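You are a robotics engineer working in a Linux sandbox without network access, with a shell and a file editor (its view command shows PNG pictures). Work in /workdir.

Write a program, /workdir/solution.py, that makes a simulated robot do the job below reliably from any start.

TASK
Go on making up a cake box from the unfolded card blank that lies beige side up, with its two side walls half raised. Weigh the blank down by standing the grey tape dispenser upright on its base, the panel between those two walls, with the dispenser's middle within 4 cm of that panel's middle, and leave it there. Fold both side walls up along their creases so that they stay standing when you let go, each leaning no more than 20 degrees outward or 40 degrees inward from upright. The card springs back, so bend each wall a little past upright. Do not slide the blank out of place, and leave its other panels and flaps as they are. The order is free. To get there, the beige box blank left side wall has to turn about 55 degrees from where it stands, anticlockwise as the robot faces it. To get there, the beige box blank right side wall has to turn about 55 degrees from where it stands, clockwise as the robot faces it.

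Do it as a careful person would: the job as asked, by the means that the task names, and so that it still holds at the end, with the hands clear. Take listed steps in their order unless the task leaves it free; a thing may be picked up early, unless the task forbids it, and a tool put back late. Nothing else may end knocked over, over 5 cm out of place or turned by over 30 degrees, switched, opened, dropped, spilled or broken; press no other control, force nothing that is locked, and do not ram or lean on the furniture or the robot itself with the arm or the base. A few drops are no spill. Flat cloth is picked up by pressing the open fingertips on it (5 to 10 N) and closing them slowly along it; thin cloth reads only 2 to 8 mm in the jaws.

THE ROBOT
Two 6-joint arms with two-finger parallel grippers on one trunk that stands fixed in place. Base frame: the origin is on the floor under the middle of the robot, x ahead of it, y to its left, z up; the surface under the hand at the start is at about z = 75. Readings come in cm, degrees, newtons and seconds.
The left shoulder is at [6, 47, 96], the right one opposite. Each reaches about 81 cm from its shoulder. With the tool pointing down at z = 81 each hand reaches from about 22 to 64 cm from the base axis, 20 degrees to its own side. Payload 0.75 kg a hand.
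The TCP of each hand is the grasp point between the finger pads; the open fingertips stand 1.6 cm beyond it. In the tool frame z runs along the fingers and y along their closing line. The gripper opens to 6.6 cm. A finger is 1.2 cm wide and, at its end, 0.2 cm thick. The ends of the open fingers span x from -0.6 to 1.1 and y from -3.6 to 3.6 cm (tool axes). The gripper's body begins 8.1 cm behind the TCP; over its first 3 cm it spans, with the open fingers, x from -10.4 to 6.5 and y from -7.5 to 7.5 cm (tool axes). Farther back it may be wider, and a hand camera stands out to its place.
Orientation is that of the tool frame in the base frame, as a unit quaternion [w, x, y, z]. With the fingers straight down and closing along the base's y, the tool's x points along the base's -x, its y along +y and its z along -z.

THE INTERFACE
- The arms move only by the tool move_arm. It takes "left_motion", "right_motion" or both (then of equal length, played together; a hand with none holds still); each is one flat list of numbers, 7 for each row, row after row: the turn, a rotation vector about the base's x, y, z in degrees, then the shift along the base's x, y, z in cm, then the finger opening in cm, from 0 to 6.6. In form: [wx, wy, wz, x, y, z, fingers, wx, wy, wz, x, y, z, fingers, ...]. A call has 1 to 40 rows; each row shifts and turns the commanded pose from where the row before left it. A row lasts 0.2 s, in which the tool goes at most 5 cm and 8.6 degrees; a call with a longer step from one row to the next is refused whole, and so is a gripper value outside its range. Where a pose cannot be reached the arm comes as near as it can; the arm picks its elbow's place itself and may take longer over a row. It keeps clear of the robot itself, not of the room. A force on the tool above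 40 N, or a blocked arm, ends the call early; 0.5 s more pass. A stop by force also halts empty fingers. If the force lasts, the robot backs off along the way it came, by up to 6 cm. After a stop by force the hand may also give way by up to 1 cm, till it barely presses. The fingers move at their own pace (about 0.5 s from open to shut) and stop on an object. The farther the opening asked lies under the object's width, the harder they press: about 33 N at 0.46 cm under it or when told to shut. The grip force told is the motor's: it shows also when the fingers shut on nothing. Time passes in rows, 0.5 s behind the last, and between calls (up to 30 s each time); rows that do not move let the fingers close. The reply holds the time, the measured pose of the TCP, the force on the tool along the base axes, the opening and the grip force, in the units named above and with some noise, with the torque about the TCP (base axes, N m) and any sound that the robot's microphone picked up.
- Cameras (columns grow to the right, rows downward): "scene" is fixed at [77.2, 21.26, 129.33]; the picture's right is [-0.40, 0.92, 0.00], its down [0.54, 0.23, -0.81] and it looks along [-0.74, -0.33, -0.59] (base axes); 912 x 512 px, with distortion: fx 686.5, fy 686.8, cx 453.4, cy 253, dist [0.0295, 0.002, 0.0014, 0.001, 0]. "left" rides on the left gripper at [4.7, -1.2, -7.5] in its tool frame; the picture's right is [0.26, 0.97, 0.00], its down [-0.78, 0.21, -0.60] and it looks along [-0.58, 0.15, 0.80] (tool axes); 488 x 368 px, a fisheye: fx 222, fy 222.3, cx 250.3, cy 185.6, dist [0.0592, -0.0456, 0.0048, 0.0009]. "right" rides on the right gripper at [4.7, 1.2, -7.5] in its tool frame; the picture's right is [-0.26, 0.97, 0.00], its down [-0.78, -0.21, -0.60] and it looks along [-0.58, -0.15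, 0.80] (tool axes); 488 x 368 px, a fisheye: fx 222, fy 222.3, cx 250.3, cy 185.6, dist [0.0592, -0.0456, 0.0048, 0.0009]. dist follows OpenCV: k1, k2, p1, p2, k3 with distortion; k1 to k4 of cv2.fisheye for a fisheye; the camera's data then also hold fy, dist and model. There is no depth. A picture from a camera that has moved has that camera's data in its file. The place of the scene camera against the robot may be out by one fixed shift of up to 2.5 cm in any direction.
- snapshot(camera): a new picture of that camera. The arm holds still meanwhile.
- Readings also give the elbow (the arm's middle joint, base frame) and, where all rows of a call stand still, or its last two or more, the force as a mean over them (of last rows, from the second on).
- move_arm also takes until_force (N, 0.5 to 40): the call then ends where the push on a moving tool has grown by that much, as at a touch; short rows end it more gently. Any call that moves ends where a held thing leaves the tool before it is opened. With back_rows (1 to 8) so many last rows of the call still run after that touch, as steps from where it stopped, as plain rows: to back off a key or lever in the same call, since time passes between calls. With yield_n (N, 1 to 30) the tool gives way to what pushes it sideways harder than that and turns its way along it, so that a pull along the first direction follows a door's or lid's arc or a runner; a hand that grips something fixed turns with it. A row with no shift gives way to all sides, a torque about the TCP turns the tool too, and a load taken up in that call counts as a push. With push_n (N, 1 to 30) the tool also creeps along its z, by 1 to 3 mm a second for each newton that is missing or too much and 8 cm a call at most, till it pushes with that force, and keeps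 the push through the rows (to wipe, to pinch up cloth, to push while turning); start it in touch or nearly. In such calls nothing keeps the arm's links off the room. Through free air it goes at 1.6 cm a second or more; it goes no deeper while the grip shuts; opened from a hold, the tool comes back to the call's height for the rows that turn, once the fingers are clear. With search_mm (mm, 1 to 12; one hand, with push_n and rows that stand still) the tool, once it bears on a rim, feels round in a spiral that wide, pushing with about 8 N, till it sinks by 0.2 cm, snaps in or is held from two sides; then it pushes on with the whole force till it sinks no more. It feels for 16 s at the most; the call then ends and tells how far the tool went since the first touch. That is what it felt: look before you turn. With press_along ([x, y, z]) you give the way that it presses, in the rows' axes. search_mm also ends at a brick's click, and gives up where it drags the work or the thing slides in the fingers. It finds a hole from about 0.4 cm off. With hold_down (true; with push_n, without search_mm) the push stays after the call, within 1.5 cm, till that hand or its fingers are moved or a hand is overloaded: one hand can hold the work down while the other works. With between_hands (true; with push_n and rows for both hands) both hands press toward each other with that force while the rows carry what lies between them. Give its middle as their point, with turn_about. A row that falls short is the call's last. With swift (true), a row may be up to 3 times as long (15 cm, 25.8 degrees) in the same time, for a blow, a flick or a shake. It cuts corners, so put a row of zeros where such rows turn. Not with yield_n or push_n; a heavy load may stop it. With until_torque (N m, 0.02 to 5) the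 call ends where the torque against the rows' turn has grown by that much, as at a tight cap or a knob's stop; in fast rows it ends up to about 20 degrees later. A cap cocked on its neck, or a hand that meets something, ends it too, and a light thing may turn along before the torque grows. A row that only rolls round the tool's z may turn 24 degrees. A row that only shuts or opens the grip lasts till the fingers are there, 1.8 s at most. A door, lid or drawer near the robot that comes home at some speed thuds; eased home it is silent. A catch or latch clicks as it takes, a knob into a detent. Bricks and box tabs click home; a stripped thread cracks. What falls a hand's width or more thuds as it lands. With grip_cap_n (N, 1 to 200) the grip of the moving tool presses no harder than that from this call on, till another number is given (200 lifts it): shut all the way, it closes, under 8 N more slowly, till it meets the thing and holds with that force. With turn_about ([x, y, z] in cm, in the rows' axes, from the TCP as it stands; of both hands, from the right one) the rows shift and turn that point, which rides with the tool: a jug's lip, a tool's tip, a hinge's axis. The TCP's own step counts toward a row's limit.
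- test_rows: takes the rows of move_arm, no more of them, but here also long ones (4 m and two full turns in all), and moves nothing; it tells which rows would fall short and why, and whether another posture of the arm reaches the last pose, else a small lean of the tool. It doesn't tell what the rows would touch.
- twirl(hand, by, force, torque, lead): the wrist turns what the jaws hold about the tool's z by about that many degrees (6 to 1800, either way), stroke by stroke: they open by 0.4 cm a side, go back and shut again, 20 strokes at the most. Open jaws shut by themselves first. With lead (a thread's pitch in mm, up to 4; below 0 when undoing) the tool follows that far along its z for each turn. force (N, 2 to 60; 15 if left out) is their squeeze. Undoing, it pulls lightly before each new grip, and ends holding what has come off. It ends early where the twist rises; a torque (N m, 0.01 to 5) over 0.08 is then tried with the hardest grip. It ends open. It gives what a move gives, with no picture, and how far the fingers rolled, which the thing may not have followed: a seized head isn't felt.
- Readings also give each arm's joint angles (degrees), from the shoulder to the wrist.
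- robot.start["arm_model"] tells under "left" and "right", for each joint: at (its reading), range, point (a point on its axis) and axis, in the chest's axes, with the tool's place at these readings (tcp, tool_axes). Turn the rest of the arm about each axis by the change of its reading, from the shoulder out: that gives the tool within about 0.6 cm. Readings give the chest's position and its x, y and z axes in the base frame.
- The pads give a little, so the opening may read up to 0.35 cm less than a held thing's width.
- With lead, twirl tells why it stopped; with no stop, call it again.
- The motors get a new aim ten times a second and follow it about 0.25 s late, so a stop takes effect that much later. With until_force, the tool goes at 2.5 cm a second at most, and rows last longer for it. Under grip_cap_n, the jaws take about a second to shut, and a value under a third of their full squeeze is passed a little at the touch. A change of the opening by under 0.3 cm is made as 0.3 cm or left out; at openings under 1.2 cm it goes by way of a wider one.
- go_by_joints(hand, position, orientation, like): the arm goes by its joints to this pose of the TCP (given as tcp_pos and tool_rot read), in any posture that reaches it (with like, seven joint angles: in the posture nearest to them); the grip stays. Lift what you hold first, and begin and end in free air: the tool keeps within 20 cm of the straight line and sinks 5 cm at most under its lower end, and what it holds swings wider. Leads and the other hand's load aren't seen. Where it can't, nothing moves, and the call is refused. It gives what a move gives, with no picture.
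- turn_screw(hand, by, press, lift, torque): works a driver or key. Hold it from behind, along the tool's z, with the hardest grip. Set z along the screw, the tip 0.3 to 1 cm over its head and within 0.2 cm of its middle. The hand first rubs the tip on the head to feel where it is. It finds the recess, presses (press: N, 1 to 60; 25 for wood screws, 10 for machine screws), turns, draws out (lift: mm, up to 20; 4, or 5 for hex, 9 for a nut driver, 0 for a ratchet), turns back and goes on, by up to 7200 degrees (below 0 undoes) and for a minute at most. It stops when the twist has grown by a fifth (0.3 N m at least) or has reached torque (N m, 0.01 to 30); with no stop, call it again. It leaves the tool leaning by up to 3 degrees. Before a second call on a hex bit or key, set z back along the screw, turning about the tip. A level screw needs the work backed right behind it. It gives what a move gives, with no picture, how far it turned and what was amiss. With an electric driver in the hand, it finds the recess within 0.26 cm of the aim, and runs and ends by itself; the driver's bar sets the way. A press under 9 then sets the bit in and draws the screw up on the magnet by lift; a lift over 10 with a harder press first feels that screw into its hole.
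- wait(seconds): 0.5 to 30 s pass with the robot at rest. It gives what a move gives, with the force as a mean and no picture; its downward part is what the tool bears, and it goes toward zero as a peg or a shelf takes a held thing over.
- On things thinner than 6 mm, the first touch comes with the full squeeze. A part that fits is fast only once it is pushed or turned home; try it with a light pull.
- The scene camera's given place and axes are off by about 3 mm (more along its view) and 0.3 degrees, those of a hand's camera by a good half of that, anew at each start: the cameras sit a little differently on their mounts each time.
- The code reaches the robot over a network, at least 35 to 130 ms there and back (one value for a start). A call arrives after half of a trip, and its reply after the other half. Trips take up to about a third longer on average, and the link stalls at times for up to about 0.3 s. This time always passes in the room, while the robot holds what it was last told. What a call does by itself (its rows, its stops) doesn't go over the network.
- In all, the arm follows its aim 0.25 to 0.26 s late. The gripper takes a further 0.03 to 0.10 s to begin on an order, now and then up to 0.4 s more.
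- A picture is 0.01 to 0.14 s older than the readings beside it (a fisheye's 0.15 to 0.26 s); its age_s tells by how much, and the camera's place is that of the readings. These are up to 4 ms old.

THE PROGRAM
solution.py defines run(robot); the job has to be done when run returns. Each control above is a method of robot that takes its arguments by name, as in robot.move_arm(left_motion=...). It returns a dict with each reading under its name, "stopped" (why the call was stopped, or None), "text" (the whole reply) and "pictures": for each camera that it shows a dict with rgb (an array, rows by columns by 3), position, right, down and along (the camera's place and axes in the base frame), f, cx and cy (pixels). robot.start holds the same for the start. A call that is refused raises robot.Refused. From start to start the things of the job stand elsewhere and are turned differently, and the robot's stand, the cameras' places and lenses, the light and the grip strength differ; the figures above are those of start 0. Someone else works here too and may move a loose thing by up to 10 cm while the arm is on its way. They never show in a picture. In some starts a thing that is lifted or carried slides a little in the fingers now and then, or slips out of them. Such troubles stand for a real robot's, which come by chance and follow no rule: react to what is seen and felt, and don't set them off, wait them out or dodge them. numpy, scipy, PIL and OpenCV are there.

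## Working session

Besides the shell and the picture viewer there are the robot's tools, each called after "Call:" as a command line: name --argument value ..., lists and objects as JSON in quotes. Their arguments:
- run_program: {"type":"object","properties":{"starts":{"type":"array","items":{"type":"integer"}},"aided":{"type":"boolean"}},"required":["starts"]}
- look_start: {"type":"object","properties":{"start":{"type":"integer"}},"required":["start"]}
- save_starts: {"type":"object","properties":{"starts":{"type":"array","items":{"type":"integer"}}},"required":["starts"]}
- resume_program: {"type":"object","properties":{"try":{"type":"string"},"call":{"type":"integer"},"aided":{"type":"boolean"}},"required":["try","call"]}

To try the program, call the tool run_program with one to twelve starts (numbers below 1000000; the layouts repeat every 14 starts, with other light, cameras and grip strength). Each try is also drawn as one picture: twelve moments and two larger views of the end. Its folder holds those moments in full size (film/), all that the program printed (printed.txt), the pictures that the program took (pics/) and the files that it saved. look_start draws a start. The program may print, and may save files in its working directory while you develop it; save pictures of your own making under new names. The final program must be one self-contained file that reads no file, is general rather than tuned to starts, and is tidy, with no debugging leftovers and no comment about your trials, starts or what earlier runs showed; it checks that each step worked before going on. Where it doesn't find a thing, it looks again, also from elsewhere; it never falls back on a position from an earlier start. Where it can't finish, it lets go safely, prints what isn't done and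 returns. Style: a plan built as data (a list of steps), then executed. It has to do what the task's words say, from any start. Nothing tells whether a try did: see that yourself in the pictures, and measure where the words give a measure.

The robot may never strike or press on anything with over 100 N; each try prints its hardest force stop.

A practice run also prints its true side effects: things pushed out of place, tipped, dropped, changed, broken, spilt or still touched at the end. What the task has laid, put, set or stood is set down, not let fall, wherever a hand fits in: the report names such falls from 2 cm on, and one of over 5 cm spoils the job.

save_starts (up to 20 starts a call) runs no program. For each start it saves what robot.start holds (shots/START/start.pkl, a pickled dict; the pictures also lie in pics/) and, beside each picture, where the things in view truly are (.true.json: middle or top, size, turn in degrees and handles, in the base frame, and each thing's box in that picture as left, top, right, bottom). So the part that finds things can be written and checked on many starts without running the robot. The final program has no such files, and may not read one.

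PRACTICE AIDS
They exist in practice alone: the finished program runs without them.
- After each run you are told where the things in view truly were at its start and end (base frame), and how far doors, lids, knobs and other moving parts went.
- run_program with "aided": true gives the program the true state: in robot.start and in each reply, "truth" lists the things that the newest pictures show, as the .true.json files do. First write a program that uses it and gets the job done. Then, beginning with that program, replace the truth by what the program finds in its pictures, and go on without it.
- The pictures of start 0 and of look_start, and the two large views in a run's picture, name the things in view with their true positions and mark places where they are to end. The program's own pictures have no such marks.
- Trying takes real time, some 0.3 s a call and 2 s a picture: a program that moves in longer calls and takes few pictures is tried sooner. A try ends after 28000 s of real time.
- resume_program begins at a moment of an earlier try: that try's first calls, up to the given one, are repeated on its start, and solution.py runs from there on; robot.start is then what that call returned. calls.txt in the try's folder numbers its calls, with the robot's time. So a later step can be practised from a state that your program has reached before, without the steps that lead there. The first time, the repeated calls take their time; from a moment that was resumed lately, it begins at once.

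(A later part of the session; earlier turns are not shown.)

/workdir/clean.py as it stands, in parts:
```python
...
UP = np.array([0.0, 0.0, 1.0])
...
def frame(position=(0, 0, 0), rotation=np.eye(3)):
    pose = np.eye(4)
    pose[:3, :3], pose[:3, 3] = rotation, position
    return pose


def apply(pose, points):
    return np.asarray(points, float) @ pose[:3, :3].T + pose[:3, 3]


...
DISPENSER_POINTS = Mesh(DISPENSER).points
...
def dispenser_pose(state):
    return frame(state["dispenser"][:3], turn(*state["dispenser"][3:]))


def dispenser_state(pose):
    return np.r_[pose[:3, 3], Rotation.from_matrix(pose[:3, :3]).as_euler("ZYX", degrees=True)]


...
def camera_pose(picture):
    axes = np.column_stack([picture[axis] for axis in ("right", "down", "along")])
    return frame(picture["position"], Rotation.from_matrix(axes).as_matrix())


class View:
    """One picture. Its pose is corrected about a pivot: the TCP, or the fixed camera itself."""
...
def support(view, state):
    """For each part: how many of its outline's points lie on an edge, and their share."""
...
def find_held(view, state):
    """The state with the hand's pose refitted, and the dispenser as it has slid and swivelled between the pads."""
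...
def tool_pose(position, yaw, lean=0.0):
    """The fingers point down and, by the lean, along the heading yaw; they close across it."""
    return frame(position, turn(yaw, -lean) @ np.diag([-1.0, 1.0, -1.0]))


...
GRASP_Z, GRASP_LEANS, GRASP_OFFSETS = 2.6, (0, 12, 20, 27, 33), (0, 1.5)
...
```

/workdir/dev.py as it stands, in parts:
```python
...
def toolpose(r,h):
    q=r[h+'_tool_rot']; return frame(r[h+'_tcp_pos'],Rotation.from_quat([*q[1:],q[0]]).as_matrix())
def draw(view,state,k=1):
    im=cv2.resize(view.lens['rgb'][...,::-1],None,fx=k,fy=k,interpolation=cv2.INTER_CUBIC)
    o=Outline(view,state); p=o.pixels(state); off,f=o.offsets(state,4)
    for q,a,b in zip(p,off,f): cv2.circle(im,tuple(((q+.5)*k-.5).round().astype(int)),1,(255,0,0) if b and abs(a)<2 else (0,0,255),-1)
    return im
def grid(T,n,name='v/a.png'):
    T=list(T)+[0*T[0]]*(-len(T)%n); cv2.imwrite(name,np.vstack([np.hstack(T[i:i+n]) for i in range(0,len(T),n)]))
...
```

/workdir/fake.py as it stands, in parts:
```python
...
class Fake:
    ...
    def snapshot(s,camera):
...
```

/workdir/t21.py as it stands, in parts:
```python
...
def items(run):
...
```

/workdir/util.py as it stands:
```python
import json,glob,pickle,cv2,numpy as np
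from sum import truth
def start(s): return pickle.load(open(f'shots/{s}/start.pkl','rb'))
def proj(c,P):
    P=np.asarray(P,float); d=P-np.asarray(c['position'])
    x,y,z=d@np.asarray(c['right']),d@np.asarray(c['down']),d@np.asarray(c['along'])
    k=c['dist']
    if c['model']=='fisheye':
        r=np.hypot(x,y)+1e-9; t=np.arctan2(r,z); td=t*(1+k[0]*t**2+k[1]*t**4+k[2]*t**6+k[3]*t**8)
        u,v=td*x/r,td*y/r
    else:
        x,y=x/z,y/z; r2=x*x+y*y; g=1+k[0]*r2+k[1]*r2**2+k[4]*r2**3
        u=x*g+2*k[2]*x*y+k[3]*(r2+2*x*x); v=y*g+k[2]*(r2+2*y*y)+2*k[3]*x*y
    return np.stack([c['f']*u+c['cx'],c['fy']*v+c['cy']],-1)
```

View /workdir/v/a.png

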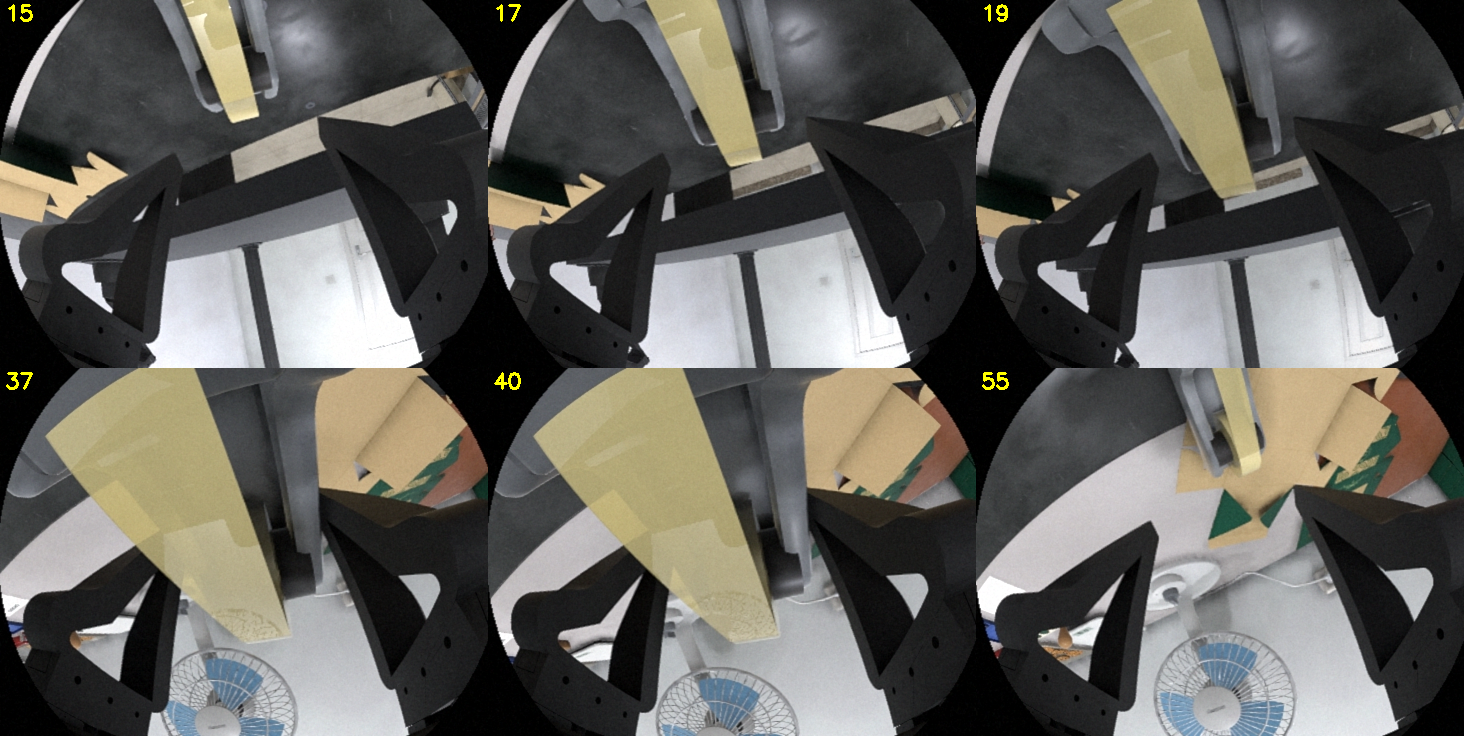

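View /workdir/v/b.png

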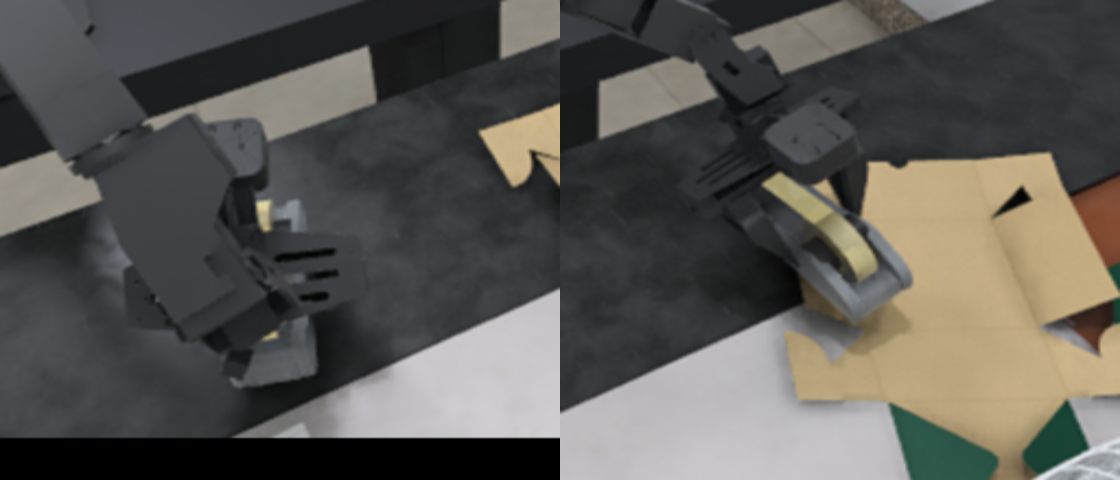

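```bash
cd /workdir && cp solution.py final_020.py && cat dev.py | head -30 && cat t7.py && cat > solution.py <<'E'
def run(robot):
    s=robot.start
    print({k:s[k] for k in s if k.startswith('right_') and 'elbow' not in k})
    r=robot.snapshot(camera='right')
    for t in r.get('truth',[]):
        if t['name'] in('tape dispenser','beige box blank'): print({k:v for k,v in t.items() if k not in('box',)})
E
```

```text
from util import *
exec(''.join(open('src/'+f+'.py').read() for f in('a_model','b_vision','c_arm','d_job')))
np.set_printoptions(precision=2,suppress=True,linewidth=170)
def toolpose(r,h):
    q=r[h+'_tool_rot']; return frame(r[h+'_tcp_pos'],Rotation.from_quat([*q[1:],q[0]]).as_matrix())
def draw(view,state,k=1):
    im=cv2.resize(view.lens['rgb'][...,::-1],None,fx=k,fy=k,interpolation=cv2.INTER_CUBIC)
    o=Outline(view,state); p=o.pixels(state); off,f=o.offsets(state,4)
    for q,a,b in zip(p,off,f): cv2.circle(im,tuple(((q+.5)*k-.5).round().astype(int)),1,(255,0,0) if b and abs(a)<2 else (0,0,255),-1)
    return im
def grid(T,n,name='v/a.png'):
    T=list(T)+[0*T[0]]*(-len(T)%n); cv2.imwrite(name,np.vstack([np.hstack(T[i:i+n]) for i in range(0,len(T),n)]))
def tstate(d):
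    if isinstance(d,list): d={t['name']:t for t in d}
    b=d['beige box blank']; t=d['tape dispenser']
    return dict(blank=np.array([*b['centre'][:2],b['yaw']-90.]),walls=np.array([44.9,44.9]),front=np.array([11.5]),tip=np.zeros(1),dispenser=np.array([*t['centre'][:2],75,t['yaw'],0,0]),camera=np.zeros(6))
import os; os.environ['OMP_NUM_THREADS']='1'; os.environ['OPENBLAS_NUM_THREADS']='1'
from dev import *
import time,types,sys
from multiprocessing import Pool
def desc(p,st):
    o=[]; B=blank_pose(st); src=dispenser_pose(st)
    for x in p:
        path=carry_path(x.arm,st,x.grasp,src,x.target)
        o.append(f"{x.arm.hand[0]} c{x.cost:.0f} L{np.degrees(np.arccos(-x.grasp[2,2])):.0f} e{abs(heading(x.grasp)):.0f} {dispenser_state(np.linalg.inv(B)@x.target)[[0,1,3,5]].round(1).tolist()} sp {np.linalg.norm(x.arm.wrist(src@x.grasp)):.1f} {np.linalg.norm(x.arm.wrist(x.target@x.grasp)):.1f} lev {x.arm.lever(src@x.grasp):.1f} h{path[1,2,3]-path[0,2,3]:.0f}"); src=x.target
    return ' | '.join(o)
def plan(s,st):
    rb=types.SimpleNamespace(start=start(s)); A=[Arm(rb,h) for h in HANDS]; t=time.time()
    try: p=Planner(A,st).route()
    except Trouble: return f'{s} {st["blank"][:2]} {st["dispenser"][[0,1,3]]} none {time.time()-t:.1f}s'
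    return f'{s} {st["blank"][:2]} '+desc(p,st)+f' {time.time()-t:.1f}s'
def f(s): return plan(s,tstate(truth(s)))
if __name__=='__main__': print('\n'.join(Pool().map(f,range(14))))
```

Call:
resume_program --try "020_start61" --call 22 --aided true

```text
start 61: the program ran to its end; ended at 44 s after 1 calls; force stops 0; side effects: tape dispenser is still touched; picture: runs/021_start61/film.png
truly, at the start (base frame, cm): tape dispenser middle [41.4, -32.1, 78.6], turned 163.0 degrees; beige box blank middle [45.4, 3.2, 75.0], turned 90.0 degrees; beige box blank left side wall middle [45.4, -6.1, 77.4], turned to 44.9 degrees (shut 90.0, open 0.0); beige box blank right side wall middle [45.4, 12.5, 77.4], turned to 44.9 degrees (shut 90.0, open 0.0); beige box blank right front hook flap middle [35.6, 13.6, 76.4], turned to 10.5 degrees (shut 90.0, open 0.0); beige box blank front wall middle [36.0, 3.2, 75.7], turned to 11.5 degrees (shut 90.0, open 0.0); beige box blank left front hook flap middle [35.5, -7.2, 76.2], turned to 6.5 degrees (shut 90.0, open 0.0); beige box blank right back hook flap middle [55.4, 13.6, 75.6], turned to 8.6 degrees (shut 90.0, open 0.0); beige box blank left back hook flap middle [55.4, -7.2, 75.4], turned to 5.6 degrees (shut 90.0, open 0.0); beige box blank back wall middle [54.8, 3.2, 75.0], turned to -0.0 degrees (shut 90.0, open 0.0); order card middle [55.0, -40.0, 75.0], turned -88.0 degrees; beige box blank right dust flap middle [64.2, 7.8, 75.7], turned to 163.6 degrees (shut 90.0, open 0.0); top green box blank tuck flap middle [59.8, 31.3, 75.8], turned to -0.1 degrees (shut 90.0, open 0.0); green box blank tuck flap middle [59.5, 31.9, 75.4], turned to 0.0 degrees (shut 90.0, open 0.0); beige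 box blank left dust flap middle [64.2, -1.5, 75.7], turned to 163.6 degrees (shut 90.0, open 0.0); beige box blank lid middle [64.2, 3.2, 75.0], turned to 0.0 degrees (shut 90.0, open 0.0)
truly, at the end (base frame, cm): tape dispenser middle [42.2, -27.4, 84.7], turned 139.0 degrees; beige box blank middle [45.4, 3.2, 75.0], turned 90.0 degrees; beige box blank left side wall middle [45.4, -6.1, 77.4], turned to 44.9 degrees (shut 90.0, open 0.0); beige box blank right side wall middle [45.4, 12.5, 77.4], turned to 44.9 degrees (shut 90.0, open 0.0); order card middle [55.0, -40.0, 75.0], turned -88.0 degrees; beige box blank left front hook flap middle [35.5, -7.2, 76.2], turned to 6.5 degrees (shut 90.0, open 0.0); beige box blank left back hook flap middle [55.4, -7.2, 75.4], turned to 5.6 degrees (shut 90.0, open 0.0); beige box blank front wall middle [36.0, 3.2, 75.7], turned to 11.5 degrees (shut 90.0, open 0.0); ink pad middle [54.9, -55.5, 75.7], turned -90.0 degrees; beige box blank back wall middle [54.8, 3.2, 75.0], turned to -0.0 degrees (shut 90.0, open 0.0); beige box blank left dust flap middle [64.2, -1.5, 75.7], turned to 163.6 degrees (shut 90.0, open 0.0); beige box blank right front hook flap middle [35.6, 13.6, 76.4], turned to 10.5 degrees (shut 90.0, open 0.0); beige box blank lid middle [64.2, 3.2, 75.0], turned to 0.0 degrees (shut 90.0, open 0.0); green box blank tuck flap middle [59.5, 31.9, 75.4], turned to 0.0 degrees (shut 90.0, open 0.0); green box blank tuck flap middle [60.2, 34.6, 75.2], turned to 0.0 degrees (shut 90.0, open 0.0); green box blank tuck flap middle [60.1, 32.6, 75.6], turned to -0.0 degrees (shut 90.0, open 0.0)
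truly, parts that move: beige box blank left side wall turns from 90 (shut) to 0 (open) degrees: 44.9 at the start, 44.9 to 44.9 on the way, 44.9 at the end; beige box blank right side wall turns from 90 (shut) to 0 (open) degrees: 44.9 at the start, 44.9 to 44.9 on the way, 44.9 at the end; beige box blank right front hook flap turns from 90 (shut) to 0 (open) degrees: 10.5 at the start, 10.5 to 10.5 on the way, 10.5 at the end; beige box blank front wall turns from 90 (shut) to 0 (open) degrees: 11.5 at the start, 11.5 to 11.5 on the way, 11.5 at the end; beige box blank left front hook flap turns from 90 (shut) to 0 (open) degrees: 6.5 at the start, 6.5 to 6.5 on the way, 6.5 at the end; beige box blank right back hook flap turns from 90 (shut) to 0 (open) degrees: 8.6 at the start, 8.6 to 8.6 on the way, 8.6 at the end; beige box blank left back hook flap turns from 90 (shut) to 0 (open) degrees: 5.6 at the start, 5.6 to 5.6 on the way, 5.6 at the end; beige box blank back wall turns from 90 (shut) to 0 (open) degrees: -0 at the start, -0 to -0 on the way, -0 at the end
{'right_tcp_pos': [42.14, -27.0, 84.19], 'right_tool_rot': [-0.124, 0.902, -0.325, -0.256], 'right_contact_force': [18.2, 3.6, -11.4], 'right_torque': [-0.06, 0.33, 0.22], 'right_gripper_width': 5.78, 'right_finger_force': 33.7, 'right_joint angles': [15.6, 32.0, 0.0, 93.3, 29.7, 74.3, -138.0]}
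{'name': 'tape dispenser', 'centre': [42.2, -27.4, 84.7], 'size': [15.0, 5.8, 7.2], 'yaw': 139.0, 'tilt': 4, 'foot_top_z': [80.6, 88.8]}
{'name': 'beige box blank', 'centre': [45.4, 3.2, 75.0], 'size': [13.8, 12.2, 0.1], 'yaw': 90.0, 'tilt': 0, 'foot_top_z': [75.0, 75.1]}
```

Call:
resume_program --try "020_start61" --call 25 --aided true

```text
start 61: the program ran to its end; ended at 50 s after 1 calls; force stops 0; side effects: tape dispenser is still touched; picture: runs/022_start61/film.png
truly, at the start (base frame, cm): tape dispenser middle [41.4, -32.1, 78.6], turned 163.0 degrees; beige box blank middle [45.4, 3.2, 75.0], turned 90.0 degrees; beige box blank left side wall middle [45.4, -6.1, 77.4], turned to 44.9 degrees (shut 90.0, open 0.0); beige box blank right side wall middle [45.4, 12.5, 77.4], turned to 44.9 degrees (shut 90.0, open 0.0); beige box blank right front hook flap middle [35.6, 13.6, 76.4], turned to 10.5 degrees (shut 90.0, open 0.0); beige box blank front wall middle [36.0, 3.2, 75.7], turned to 11.5 degrees (shut 90.0, open 0.0); beige box blank left front hook flap middle [35.5, -7.2, 76.2], turned to 6.5 degrees (shut 90.0, open 0.0); beige box blank right back hook flap middle [55.4, 13.6, 75.6], turned to 8.6 degrees (shut 90.0, open 0.0); beige box blank left back hook flap middle [55.4, -7.2, 75.4], turned to 5.6 degrees (shut 90.0, open 0.0); beige box blank back wall middle [54.8, 3.2, 75.0], turned to -0.0 degrees (shut 90.0, open 0.0); order card middle [55.0, -40.0, 75.0], turned -88.0 degrees; beige box blank right dust flap middle [64.2, 7.8, 75.7], turned to 163.6 degrees (shut 90.0, open 0.0); top green box blank tuck flap middle [59.8, 31.3, 75.8], turned to -0.1 degrees (shut 90.0, open 0.0); green box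 blank tuck flap middle [59.5, 31.9, 75.4], turned to 0.0 degrees (shut 90.0, open 0.0); beige box blank left dust flap middle [64.2, -1.5, 75.7], turned to 163.6 degrees (shut 90.0, open 0.0); beige box blank lid middle [64.2, 3.2, 75.0], turned to 0.0 degrees (shut 90.0, open 0.0)
truly, at the end (base frame, cm): tape dispenser middle [43.8, -12.3, 84.4], turned 72.0 degrees; beige box blank middle [45.4, 3.2, 75.0], turned 90.0 degrees; beige box blank left side wall middle [45.4, -6.1, 77.4], turned to 44.9 degrees (shut 90.0, open 0.0); beige box blank right side wall middle [45.4, 12.5, 77.4], turned to 44.9 degrees (shut 90.0, open 0.0); beige box blank left front hook flap middle [35.5, -7.2, 76.2], turned to 6.5 degrees (shut 90.0, open 0.0); beige box blank left back hook flap middle [55.4, -7.2, 75.4], turned to 5.6 degrees (shut 90.0, open 0.0); beige box blank front wall middle [36.0, 3.2, 75.7], turned to 11.5 degrees (shut 90.0, open 0.0); beige box blank back wall middle [54.8, 3.2, 75.0], turned to -0.0 degrees (shut 90.0, open 0.0); beige box blank left dust flap middle [64.2, -1.5, 75.7], turned to 163.6 degrees (shut 90.0, open 0.0); beige box blank lid middle [64.2, 3.2, 75.0], turned to 0.0 degrees (shut 90.0, open 0.0); beige box blank right front hook flap middle [35.6, 13.6, 76.4], turned to 10.5 degrees (shut 90.0, open 0.0); beige box blank right back hook flap middle [55.4, 13.6, 75.6], turned to 8.6 degrees (shut 90.0, open 0.0); beige box blank right dust flap middle [64.2, 7.8, 75.7], turned to 163.6 degrees (shut 90.0, open 0.0); order card middle [55.0, -40.0, 75.0], turned -88.0 degrees; beige box blank tuck flap middle [71.1, 3.2, 75.5], turned to 25.8 degrees (shut 90.0, open 0.0); desk fan speed dial middle [76.5, -14.0, 79.7], turned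 to 0.0 degrees (shut 0.0, open 120.0)
truly, parts that move: beige box blank left side wall turns from 90 (shut) to 0 (open) degrees: 44.9 at the start, 44.9 to 44.9 on the way, 44.9 at the end; beige box blank right side wall turns from 90 (shut) to 0 (open) degrees: 44.9 at the start, 44.9 to 44.9 on the way, 44.9 at the end; beige box blank right front hook flap turns from 90 (shut) to 0 (open) degrees: 10.5 at the start, 10.5 to 10.5 on the way, 10.5 at the end; beige box blank front wall turns from 90 (shut) to 0 (open) degrees: 11.5 at the start, 11.5 to 11.5 on the way, 11.5 at the end; beige box blank left front hook flap turns from 90 (shut) to 0 (open) degrees: 6.5 at the start, 6.5 to 6.5 on the way, 6.5 at the end; beige box blank right back hook flap turns from 90 (shut) to 0 (open) degrees: 8.6 at the start, 8.6 to 8.6 on the way, 8.6 at the end; beige box blank left back hook flap turns from 90 (shut) to 0 (open) degrees: 5.6 at the start, 5.6 to 5.6 on the way, 5.6 at the end; beige box blank back wall turns from 90 (shut) to 0 (open) degrees: -0 at the start, -0 to -0 on the way, -0 at the end
{'right_tcp_pos': [44.35, -12.27, 84.13], 'right_tool_rot': [0.238, -0.553, 0.771, 0.208], 'right_contact_force': [8.8, 3.9, -12.9], 'right_torque': [0.13, 0.36, 0.14], 'right_gripper_width': 5.78, 'right_finger_force': 33.7, 'right_joint angles': [32.9, 28.6, 0.0, 101.7, 51.2, 32.2, -78.7]}
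{'name': 'tape dispenser', 'centre': [43.8, -12.3, 84.4], 'size': [15.0, 5.8, 7.2], 'yaw': 72.0, 'tilt': 8, 'foot_top_z': [79.8, 89.0]}
{'name': 'beige box blank', 'centre': [45.4, 3.2, 75.0], 'size': [13.8, 12.2, 0.1], 'yaw': 90.0, 'tilt': 0, 'foot_top_z': [75.0, 75.1]}
```

```bash
cd /workdir && python3 t7.py
```

```text
0 [33.4  9.1] r c438 L27 e180 [1.5, -0.4, -168.0, -10.0] sp 44.0 54.5 lev 41.7 h7 0.1s
1 [38.1 18.1] r c202 L0 e0 [-10.0, -18.0, 180.0, 0.0] sp 41.8 52.1 lev 41.8 h4 | l c250 L12 e180 [1.5, 0.0, 0.0, 0.0] sp 50.2 47.6 lev 50.9 h7 0.2s
2 [38.9  9.3] r c650 L20 e180 [1.5, -0.8, -168.0, -15.0] sp 34.9 55.6 lev 37.6 h7 0.1s
3 [38.1 12.2] r c713 L33 e180 [1.5, -0.4, -162.0, -15.0] sp 45.3 55.4 lev 44.6 h7 2.6s
4 [46.8  5.1] r c574 L33 e180 [1.5, -0.4, -162.0, -10.0] sp 48.1 54.7 lev 47.0 h7 0.1s
5 [45.4  3.2] r c449 L33 e180 [1.5, -0.4, -168.0, -5.0] sp 30.0 54.1 lev 32.7 h7 0.1s
6 [43.9 16.6] r c205 L0 e0 [-13.0, -19.0, 150.0, 0.0] sp 45.6 51.1 lev 45.5 h4 | l c312 L27 e180 [1.5, 0.0, 180.0, 0.0] sp 48.0 42.9 lev 51.1 h7 1.2s
7 [40.4  3.7] r c370 L27 e180 [1.5, -0.4, -168.0, -5.0] sp 32.0 54.1 lev 33.6 h7 0.1s
8 [47.3  4.1] r c711 L20 e0 [1.5, -0.8, 6.0, 15.0] sp 36.3 56.2 lev 39.1 h7 0.1s
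9 [41.7 16.5] r c242 L0 e0 [-13.0, -18.0, 165.0, 0.0] sp 51.0 50.9 lev 51.0 h4 | l c279 L20 e180 [1.5, 0.0, 180.0, 0.0] sp 49.4 43.0 lev 51.1 h7 0.6s
10 [40.5  1.4] r c312 L27 e0 [1.5, -0.0, 6.0, 5.0] sp 44.7 53.2 lev 41.7 h7 0.1s
11 [40.6 12.9] r c954 L33 e180 [1.5, -0.8, -162.0, -15.0] sp 45.2 56.8 lev 44.1 h7 12.0s
12 [41.5  6.5] r c515 L27 e0 [1.5, -0.4, 12.0, 10.0] sp 30.2 54.8 lev 33.3 h7 0.1s
13 [42.7  9.1] r c666 L33 e180 [1.5, -0.4, -162.0, -15.0] sp 46.1 54.8 lev 44.0 h7 1.1s
```

Call:
resume_program --try "020_start61" --call 26 --aided true

```text
start 61: the program ran to its end; ended at 53 s after 1 calls; force stops 0; side effects: tape dispenser is still touched; picture: runs/023_start61/film.png
truly, at the start (base frame, cm): tape dispenser middle [41.4, -32.1, 78.6], turned 163.0 degrees; beige box blank middle [45.4, 3.2, 75.0], turned 90.0 degrees; beige box blank left side wall middle [45.4, -6.1, 77.4], turned to 44.9 degrees (shut 90.0, open 0.0); beige box blank right side wall middle [45.4, 12.5, 77.4], turned to 44.9 degrees (shut 90.0, open 0.0); beige box blank right front hook flap middle [35.6, 13.6, 76.4], turned to 10.5 degrees (shut 90.0, open 0.0); beige box blank front wall middle [36.0, 3.2, 75.7], turned to 11.5 degrees (shut 90.0, open 0.0); beige box blank left front hook flap middle [35.5, -7.2, 76.2], turned to 6.5 degrees (shut 90.0, open 0.0); beige box blank right back hook flap middle [55.4, 13.6, 75.6], turned to 8.6 degrees (shut 90.0, open 0.0); beige box blank left back hook flap middle [55.4, -7.2, 75.4], turned to 5.6 degrees (shut 90.0, open 0.0); beige box blank back wall middle [54.8, 3.2, 75.0], turned to -0.0 degrees (shut 90.0, open 0.0); order card middle [55.0, -40.0, 75.0], turned -88.0 degrees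; beige box blank right dust flap middle [64.2, 7.8, 75.7], turned to 163.6 degrees (shut 90.0, open 0.0); top green box blank tuck flap middle [59.8, 31.3, 75.8], turned to -0.1 degrees (shut 90.0, open 0.0); green box blank tuck flap middle [59.5, 31.9, 75.4], turned to 0.0 degrees (shut 90.0, open 0.0); beige box blank left dust flap middle [64.2, -1.5, 75.7], turned to 163.6 degrees (shut 90.0, open 0.0); beige box blank lid middle [64.2, 3.2, 75.0], turned to 0.0 degrees (shut 90.0, open 0.0)
truly, at the end (base frame, cm): tape dispenser middle [44.9, -7.3, 83.9], turned 49.0 degrees; beige box blank middle [45.4, 3.2, 75.0], turned 90.0 degrees; beige box blank left side wall middle [45.4, -6.1, 77.4], turned to 44.9 degrees (shut 90.0, open 0.0); beige box blank right side wall middle [45.4, 12.5, 77.4], turned to 44.9 degrees (shut 90.0, open 0.0); beige box blank left front hook flap middle [35.5, -7.2, 76.2], turned to 6.5 degrees (shut 90.0, open 0.0); beige box blank left back hook flap middle [55.4, -7.2, 75.4], turned to 5.6 degrees (shut 90.0, open 0.0); beige box blank front wall middle [36.0, 3.2, 75.7], turned to 11.5 degrees (shut 90.0, open 0.0); beige box blank back wall middle [54.8, 3.2, 75.0], turned to -0.0 degrees (shut 90.0, open 0.0); beige box blank left dust flap middle [64.2, -1.5, 75.7], turned to 163.6 degrees (shut 90.0, open 0.0); beige box blank lid middle [64.2, 3.2, 75.0], turned to 0.0 degrees (shut 90.0, open 0.0); beige box blank right front hook flap middle [35.6, 13.6, 76.4], turned to 10.5 degrees (shut 90.0, open 0.0); beige box blank right back hook flap middle [55.4, 13.6, 75.6], turned to 8.6 degrees (shut 90.0, open 0.0); beige box blank right dust flap middle [64.2, 7.8, 75.7], turned to 163.6 degrees (shut 90.0, open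 0.0); beige box blank tuck flap middle [71.1, 3.2, 75.5], turned to 25.8 degrees (shut 90.0, open 0.0); desk fan speed dial middle [76.5, -14.0, 79.7], turned to 0.0 degrees (shut 0.0, open 120.0); order card middle [55.0, -40.0, 75.0], turned -88.0 degrees
truly, parts that move: beige box blank left side wall turns from 90 (shut) to 0 (open) degrees: 44.9 at the start, 44.9 to 44.9 on the way, 44.9 at the end; beige box blank right side wall turns from 90 (shut) to 0 (open) degrees: 44.9 at the start, 44.9 to 44.9 on the way, 44.9 at the end; beige box blank right front hook flap turns from 90 (shut) to 0 (open) degrees: 10.5 at the start, 10.5 to 10.5 on the way, 10.5 at the end; beige box blank front wall turns from 90 (shut) to 0 (open) degrees: 11.5 at the start, 11.5 to 11.5 on the way, 11.5 at the end; beige box blank left front hook flap turns from 90 (shut) to 0 (open) degrees: 6.5 at the start, 6.5 to 6.5 on the way, 6.5 at the end; beige box blank right back hook flap turns from 90 (shut) to 0 (open) degrees: 8.6 at the start, 8.6 to 8.6 on the way, 8.6 at the end; beige box blank left back hook flap turns from 90 (shut) to 0 (open) degrees: 5.6 at the start, 5.6 to 5.6 on the way, 5.6 at the end; beige box blank back wall turns from 90 (shut) to 0 (open) degrees: -0 at the start, -0 to -0 on the way, -0 at the end
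{'right_tcp_pos': [45.63, -7.26, 84.68], 'right_tool_rot': [0.274, -0.385, 0.862, 0.182], 'right_contact_force': [-12.3, -12.0, 0.1], 'right_torque': [-0.05, 0.4, 0.12], 'right_gripper_width': 5.78, 'right_finger_force': 33.7, 'right_joint angles': [41.6, 30.7, 0.0, 97.3, 34.3, 17.7, -36.3]}
{'name': 'tape dispenser', 'centre': [44.9, -7.3, 83.9], 'size': [15.0, 5.8, 7.2], 'yaw': 49.0, 'tilt': 13, 'foot_top_z': [78.7, 89.2]}
{'name': 'beige box blank', 'centre': [45.4, 3.2, 75.0], 'size': [13.8, 12.2, 0.1], 'yaw': 90.0, 'tilt': 0, 'foot_top_z': [75.0, 75.1]}
```

```bash
cd /workdir && cp final_020.py solution.py && cat > pl.py <<'E'
from dev import *
import json,glob
def pic(run,n):
    f=glob.glob(f'runs/{run}/pics/{n:03d}_*.png' if isinstance(n,int) else f'runs/{run}/pics/{n}.png')[0]; j=json.load(open(f[:-3]+'json')); j['rgb']=cv2.imread(f)[...,::-1].copy(); j['position']=np.array(j['position']); return j
def hview(run,n,hand,w):
    s=start(0); mount=np.linalg.inv(toolpose(s,hand))@camera_pose(s['pictures'][hand]); p=pic(run,n); read=camera_pose(p)@np.linalg.inv(mount); v=View(p,read,w); v.read=read; return v
E
cat > t38.py <<'E'
from pl import *
T=[]
for run,n,bl in (('021_start61','*[1-9]_right',(45.4,3.2,0)),('022_start61','*[1-9]_right',(45.4,3.2,0)),('023_start61','*[1-9]_right',(45.4,3.2,0)),('020_start61',37,(52.9,13.6,-27))):
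    if isinstance(n,str): n=sorted(glob.glob(f'runs/{run}/pics/*_right.png'))[-1].split('/')[-1][:-4]
    v=hview(run,n,'right',5.78)
    ih=np.linalg.inv(frame(GRASP_Z*UP)@tool_pose((0,0,0),0,33))
    st=dict(blank=np.array(bl,float),walls=np.array([45.,45]),front=np.array([11.5]),tip=np.zeros(1),dispenser=dispenser_state(v.read@ih),camera=np.zeros(6))
    f=find_held(v,st); print(n,f['slide'],f['camera'],f['dispenser'],{k:(a,round(b,2)) for k,(a,b) in support(v,f).items()}, 'low',apply(dispenser_pose(f),DISPENSER_POINTS)[:,2].min().round(1),'centre',apply(dispenser_pose(f),(0,0,3.6))); T.append(draw(v,f))
grid(T,2)
E
python3 t38.py; cat > t39.py <<'E'
from dev import *
import glob
for f in sorted(glob.glob('runs/*/log.pkl')):
    try: L=pickle.load(open(f,'rb'))
    except Exception: continue
    o=[]
    for e in L:
        if len(e)!=3 or not isinstance(e[2],dict): continue
        d={t['name']:t for t in e[2].get('truth',[])}
        t=d.get('tape dispenser'); b=d.get('beige box blank')
        if t and b and t['centre'][2]>82.5 and -19<t['centre'][1]-b['centre'][1]<-4: o.append((t['centre'][2],t['tilt'],t['foot_top_z'][0]))
    if o: print(f.split('/')[1],o)
E
python3 t39.py | tail -16; grep -h "hold" runs/01[3-5]*/out.txt | sed 's/.*tcp in disp//' | awk 'NR%2==1' | head -30
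```

```text
030_right [-0.02  0.04 -0.66] [0. 0. 0. 0. 0. 0.] [ 42.22 -26.88  81.59 139.52  -0.56  -3.29] {'blank': (0, np.float64(0.0)), 'right wall': (0, np.float64(0.0)), 'left wall': (0, np.float64(0.0)), 'dispenser': (4, np.float64(0.14))} low 81.3 centre [ 42.11 -27.06  85.18]
035_right [-0.83 -0.23 -1.61] [ 0.37  1.04  0.04 -0.34  0.08  0.22] [ 43.66 -12.67  81.45  72.22  -5.33   4.31] {'blank': (12, np.float64(0.86)), 'right wall': (0, np.float64(0.0)), 'left wall': (0, np.float64(0.0)), 'dispenser': (14, np.float64(0.42))} low 80.5 centre [ 43.81 -13.07  85.02]
036_right [-0.01 -1.03 -0.39] [-0.41  0.54  0.31 -0.5   0.25 -0.22] [45.08 -6.55 80.83 50.05 -4.85  5.81] {'blank': (47, np.float64(0.98)), 'right wall': (0, np.float64(0.0)), 'left wall': (6, np.float64(1.0)), 'dispenser': (9, np.float64(0.24))} low 79.9 centre [45.16 -7.02 84.39]
37 [-0.07 -0.64  0.02] [ 0.02 -0.31  0.52 -0.24  0.14  0.02] [47.11  3.15 80.99  5.08 -3.9  11.51] {'blank': (0, np.float64(0.0)), 'right wall': (0, np.float64(0.0)), 'left wall': (5, np.float64(0.22)), 'dispenser': (7, np.float64(0.21))} low 79.9 centre [46.94  2.41 84.51]
007_start1 [(86.5, 4, 82.4), (86.4, 3, 82.4), (86.3, 2, 82.4), (86.3, 2, 82.4), (86.2, 1, 82.4), (86.2, 1, 82.4)]
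009_start4 [(82.6, 2, 78.7)]
010_start8 [(85.3, 1, 81.6), (85.0, 2, 81.2)]
012_start11 [(85.3, 6, 81.3), (85.2, 9, 80.9), (85.0, 12, 80.6)]
012_start3 [(85.9, 1, 82.2), (85.1, 4, 81.3), (85.1, 7, 81.2), (85.2, 8, 81.2)]
016_start50 [(85.2, 6, 81.2), (85.2, 10, 81.0), (85.2, 9, 81.1)]
016_start55 [(85.1, 8, 81.1), (85.2, 9, 81.1), (87.0, 2, 83.2), (84.1, 5, 80.1)]
017_start50 [(85.3, 6, 81.2), (85.2, 10, 80.9), (85.2, 10, 81.0)]
017_start55 [(85.2, 7, 81.2), (85.2, 9, 81.1), (82.8, 8, 78.8)]
018_start50 [(85.2, 6, 81.2), (85.2, 10, 81.0), (85.3, 10, 81.0)]
018_start55 [(85.3, 7, 81.2), (85.1, 9, 81.0), (83.5, 9, 79.5)]
019_start50 [(85.2, 6, 81.2), (85.2, 10, 80.9), (85.2, 10, 81.0)]
 [-0.06  0.    2.94] [-0.57  0.   -0.82]
 [ 0.3  -0.    2.52] [ 0.01  0.   -1.  ]
 [-0.23 -0.    2.66] [ 0.18 -0.   -0.98]
 [ 0.28 -0.    2.53] [-0.3  -0.   -0.95]
 [-0.18  0.    2.6 ] [-0.42  0.   -0.91]
 [ 1.93 -0.    2.39] [-0.33  0.   -0.94]
 [ 1.71 -0.    2.45] [-0.56  0.   -0.83]
 [-1.71 -0.    2.5 ] [ 0.33 -0.   -0.94]
 [ 1.47 -0.    2.41] [-0.51  0.   -0.86]
 [ 0.26 -0.    2.67] [ 0.01 -0.   -1.  ]
 [ 0.07 -0.    2.69] [ 0.2   0.   -0.98]
 [ 1.65 -0.    2.16] [-0.47  0.   -0.88]
 [0.48 0.   2.4 ] [-0.  0. -1.]
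 [ 0.07 -0.    2.27] [-0.3   0.   -0.95]
 [ 0.05 -0.    2.76] [-0.44 -0.   -0.9 ]
 [0.15 0.   2.86] [ 0.  0. -1.]
 [0.2 0.  3.7] [-0.01  0.   -1.  ]
 [-0.05 -0.    2.65] [-0.32 -0.   -0.95]
 [-0.36  0.    3.31] [ 0.46 -0.   -0.89]
 [-1.47 -0.    2.46] [ 0.44 -0.   -0.9 ]
 [1.36 0.   2.22] [-0.51  0.   -0.86]
```

View /workdir/v/a.png

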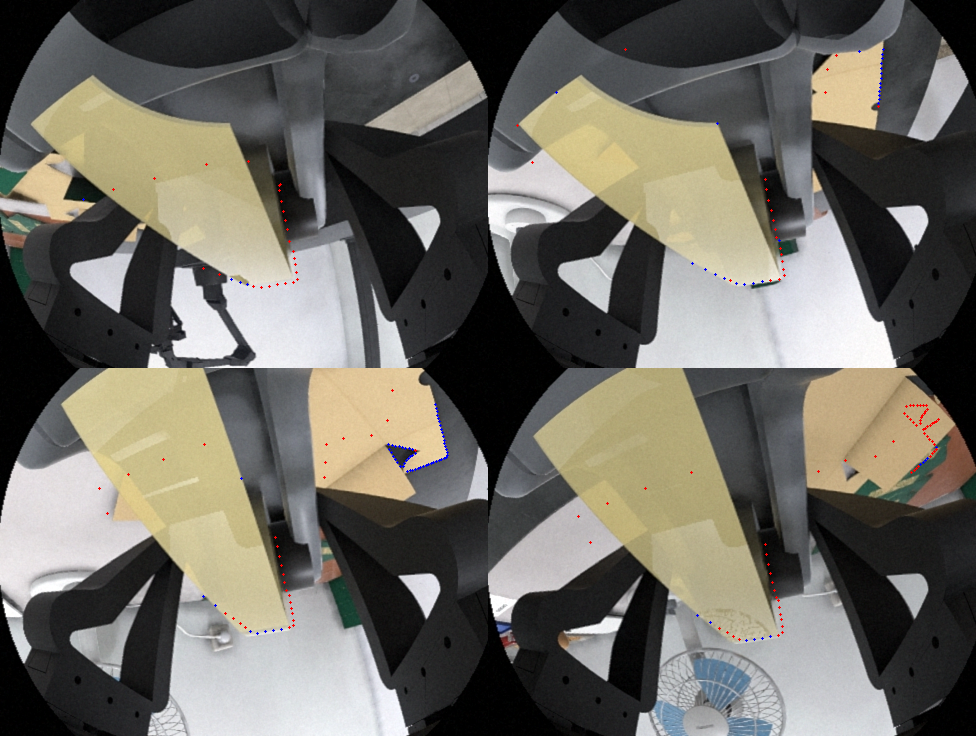

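```bash
cd /workdir && sed -i 's/tool_pose((0,0,0),0,33)/tool_pose((-1.5,0,0),0,33)/; s/round(b,2)/round(float(b),2)/' t38.py && python3 t38.py; for s in 59 62; do echo; awk '{printf "%s:%s%s ", $1,$2,($4=="snapshot"?"s":""); if(NF>4){for(i=5;i<=NF&&i<12;i++)printf "%s ",$i}}' runs/020_start$s/calls.txt; done
```

```text
030_right [-0.05  0.28 -0.88] [-2.53  0.74  0.47 -0.27 -0.06 -0.27] [ 40.78 -26.1   81.55 139.99   0.29  -0.87] {'blank': (40, 0.45), 'right wall': (0, 0.0), 'left wall': (0, 0.0), 'dispenser': (3, 0.11)} low 81.5 centre [ 40.73 -26.13  85.15]
035_right [-0.05  0.14  0.76] [-2.64  0.28  1.27 -1.4  -1.78 -0.63] [ 43.28 -12.61  81.01  73.7   -0.31   2.69] {'blank': (11, 0.73), 'right wall': (0, 0.0), 'left wall': (0, 0.0), 'dispenser': (7, 0.26)} low 80.8 centre [ 43.44 -12.67  84.6 ]
036_right [-0.04 -0.73  3.7 ] [-0.41  0.54  0.31 -0.5   0.25 -0.22] [45.9  -5.6  81.13 50.46 -0.79  5.79] {'blank': (47, 0.98), 'right wall': (0, 0.0), 'left wall': (6, 1.0), 'dispenser': (5, 0.16)} low 80.7 centre [46.15 -5.87 84.71]
37 [-0.04 -0.38  2.71] [ 0.04 -0.31  0.51 -0.24  0.14  0.02] [48.5   3.23 81.28  5.61 -1.25 11.5 ] {'blank': (0, 0.0), 'right wall': (0, 0.0), 'left wall': (5, 0.21), 'dispenser': (6, 0.21)} low 80.5 centre [48.49  2.51 84.81]

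1:0.1s 2:7.4 3:12.3 4:12.4s 5:12.6s 6:17.7 7:21.7 8:21.7s 9:21.9s 10:29.5 11:29.6s 12:31.4 13:31.5s 14:33.9 15:34.0s 16:53.3 17:53.4s 18:55.2 19:55.3s 20:57.7 21:57.8s 22:73.5 23:73.6s 24:84.9 25:85.0s 26:87.0 27:87.1s 28:88.7 29:88.8s 30:90.4 31:90.4s 32:92.7 33:94.3 34:95.8 35:97.6 36:99.0 37:100.6 38:102.5 39:104.5 40:106.9 41:108.8 42:110.8 43:110.9s 44:113.3 45:113.3s 46:115.5 47:116.2 48:117.0 49:118.4 50:121.8 51:124.0 52:124.0s 53:129.9 54:129.9s 55:132.5 56:132.6s 57:135.2 58:140.5 59:142.5 60:145.5 61:147.5 62:149.2 63:149.3s 64:154.2 65:159.2 66:159.2s 67:161.8 68:161.8s 69:164.0 70:167.8 71:170.0 72:170.1s 73:179.7 74:183.7 75:183.8s 76:188.5 77:192.1 78:192.1s 79:194.7 80:194.8s 81:196.8 82:201.0 83:203.6 84:206.4 85:208.3 86:209.9 87:210.0s 88:214.0 89:214.1s 
1:0.1s 2:7.6 3:10.8 4:10.9s 5:16.4 6:16.6s 7:16.8s 8:20.4 9:25.3 10:25.4s 11:25.7s 12:35.8 13:35.9s 14:37.8 15:37.9s 16:39.5 17:39.6s 18:41.6 19:43.0 20:44.6 21:46.3 22:47.7 23:49.1 24:51.6 25:53.6 26:55.7 27:55.8s 28:57.9 29:58.0s 30:60.3 31:61.2 32:62.3 33:63.2 34:64.0 35:65.7 36:69.1 37:71.5 38:71.7s 39:76.5 40:82.6 41:82.7s 42:84.3 43:84.5s 44:86.1 45:86.2s 46:88.2 47:89.8 48:91.5 49:93.3 50:95.1 51:97.0 52:98.3 53:99.1 54:100.0 55:100.8 56:101.6 57:102.5 58:103.3 59:104.1 60:105.0 61:105.8 62:106.6 63:107.6 64:108.5 65:109.3 66:110.2 67:111.0 68:111.8 69:112.7 70:114.3 71:117.0 72:119.6 73:119.7s 74:131.8 75:135.8 76:136.0s 77:137.6 78:137.8s 79:139.3 80:139.4s 81:140.8 82:140.9s 83:143.1 84:144.3 85:145.9 86:147.8 87:149.5 88:150.9 89:152.8 90:154.4 91:156.1 92:158.1 93:159.7 94:162.0 95:162.1s 96:164.1 97:164.3s 98:166.2 99:167.0 100:167.9 101:168.7 102:169.5 103:171.4 104:175.0 105:177.1 106:177.2s 107:182.0 108:187.6 109:187.8s 110:189.8 111:189.9s 112:191.8 113:191.9s 114:193.2 115:193.5s 116:195.4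 117:196.8 118:198.4 119:200.2 120:201.9 121:203.5 122:205.7 123:207.8 124:210.0 125:212.1 126:212.2s 127:214.4 128:214.5s 129:216.3 130:217.1 131:218.0 132:218.8 133:219.7 134:220.5 135:221.4 136:223.0 137:226.2 138:228.3 139:228.4s 140:233.1 141:237.5 142:237.7s 143:239.9 144:240.1s 145:242.5 146:248.2 147:250.4 148:253.5 149:255.5 150:256.8 151:256.9s 152:262.4 153:266.1 154:266.2s 155:268.5 156:268.7s 157:270.8 158:275.0 159:277.7 160:280.5 161:282.5 162:284.2 163:284.3s 164:288.4 165:288.5s 166:295.1 167:295.2s 
```

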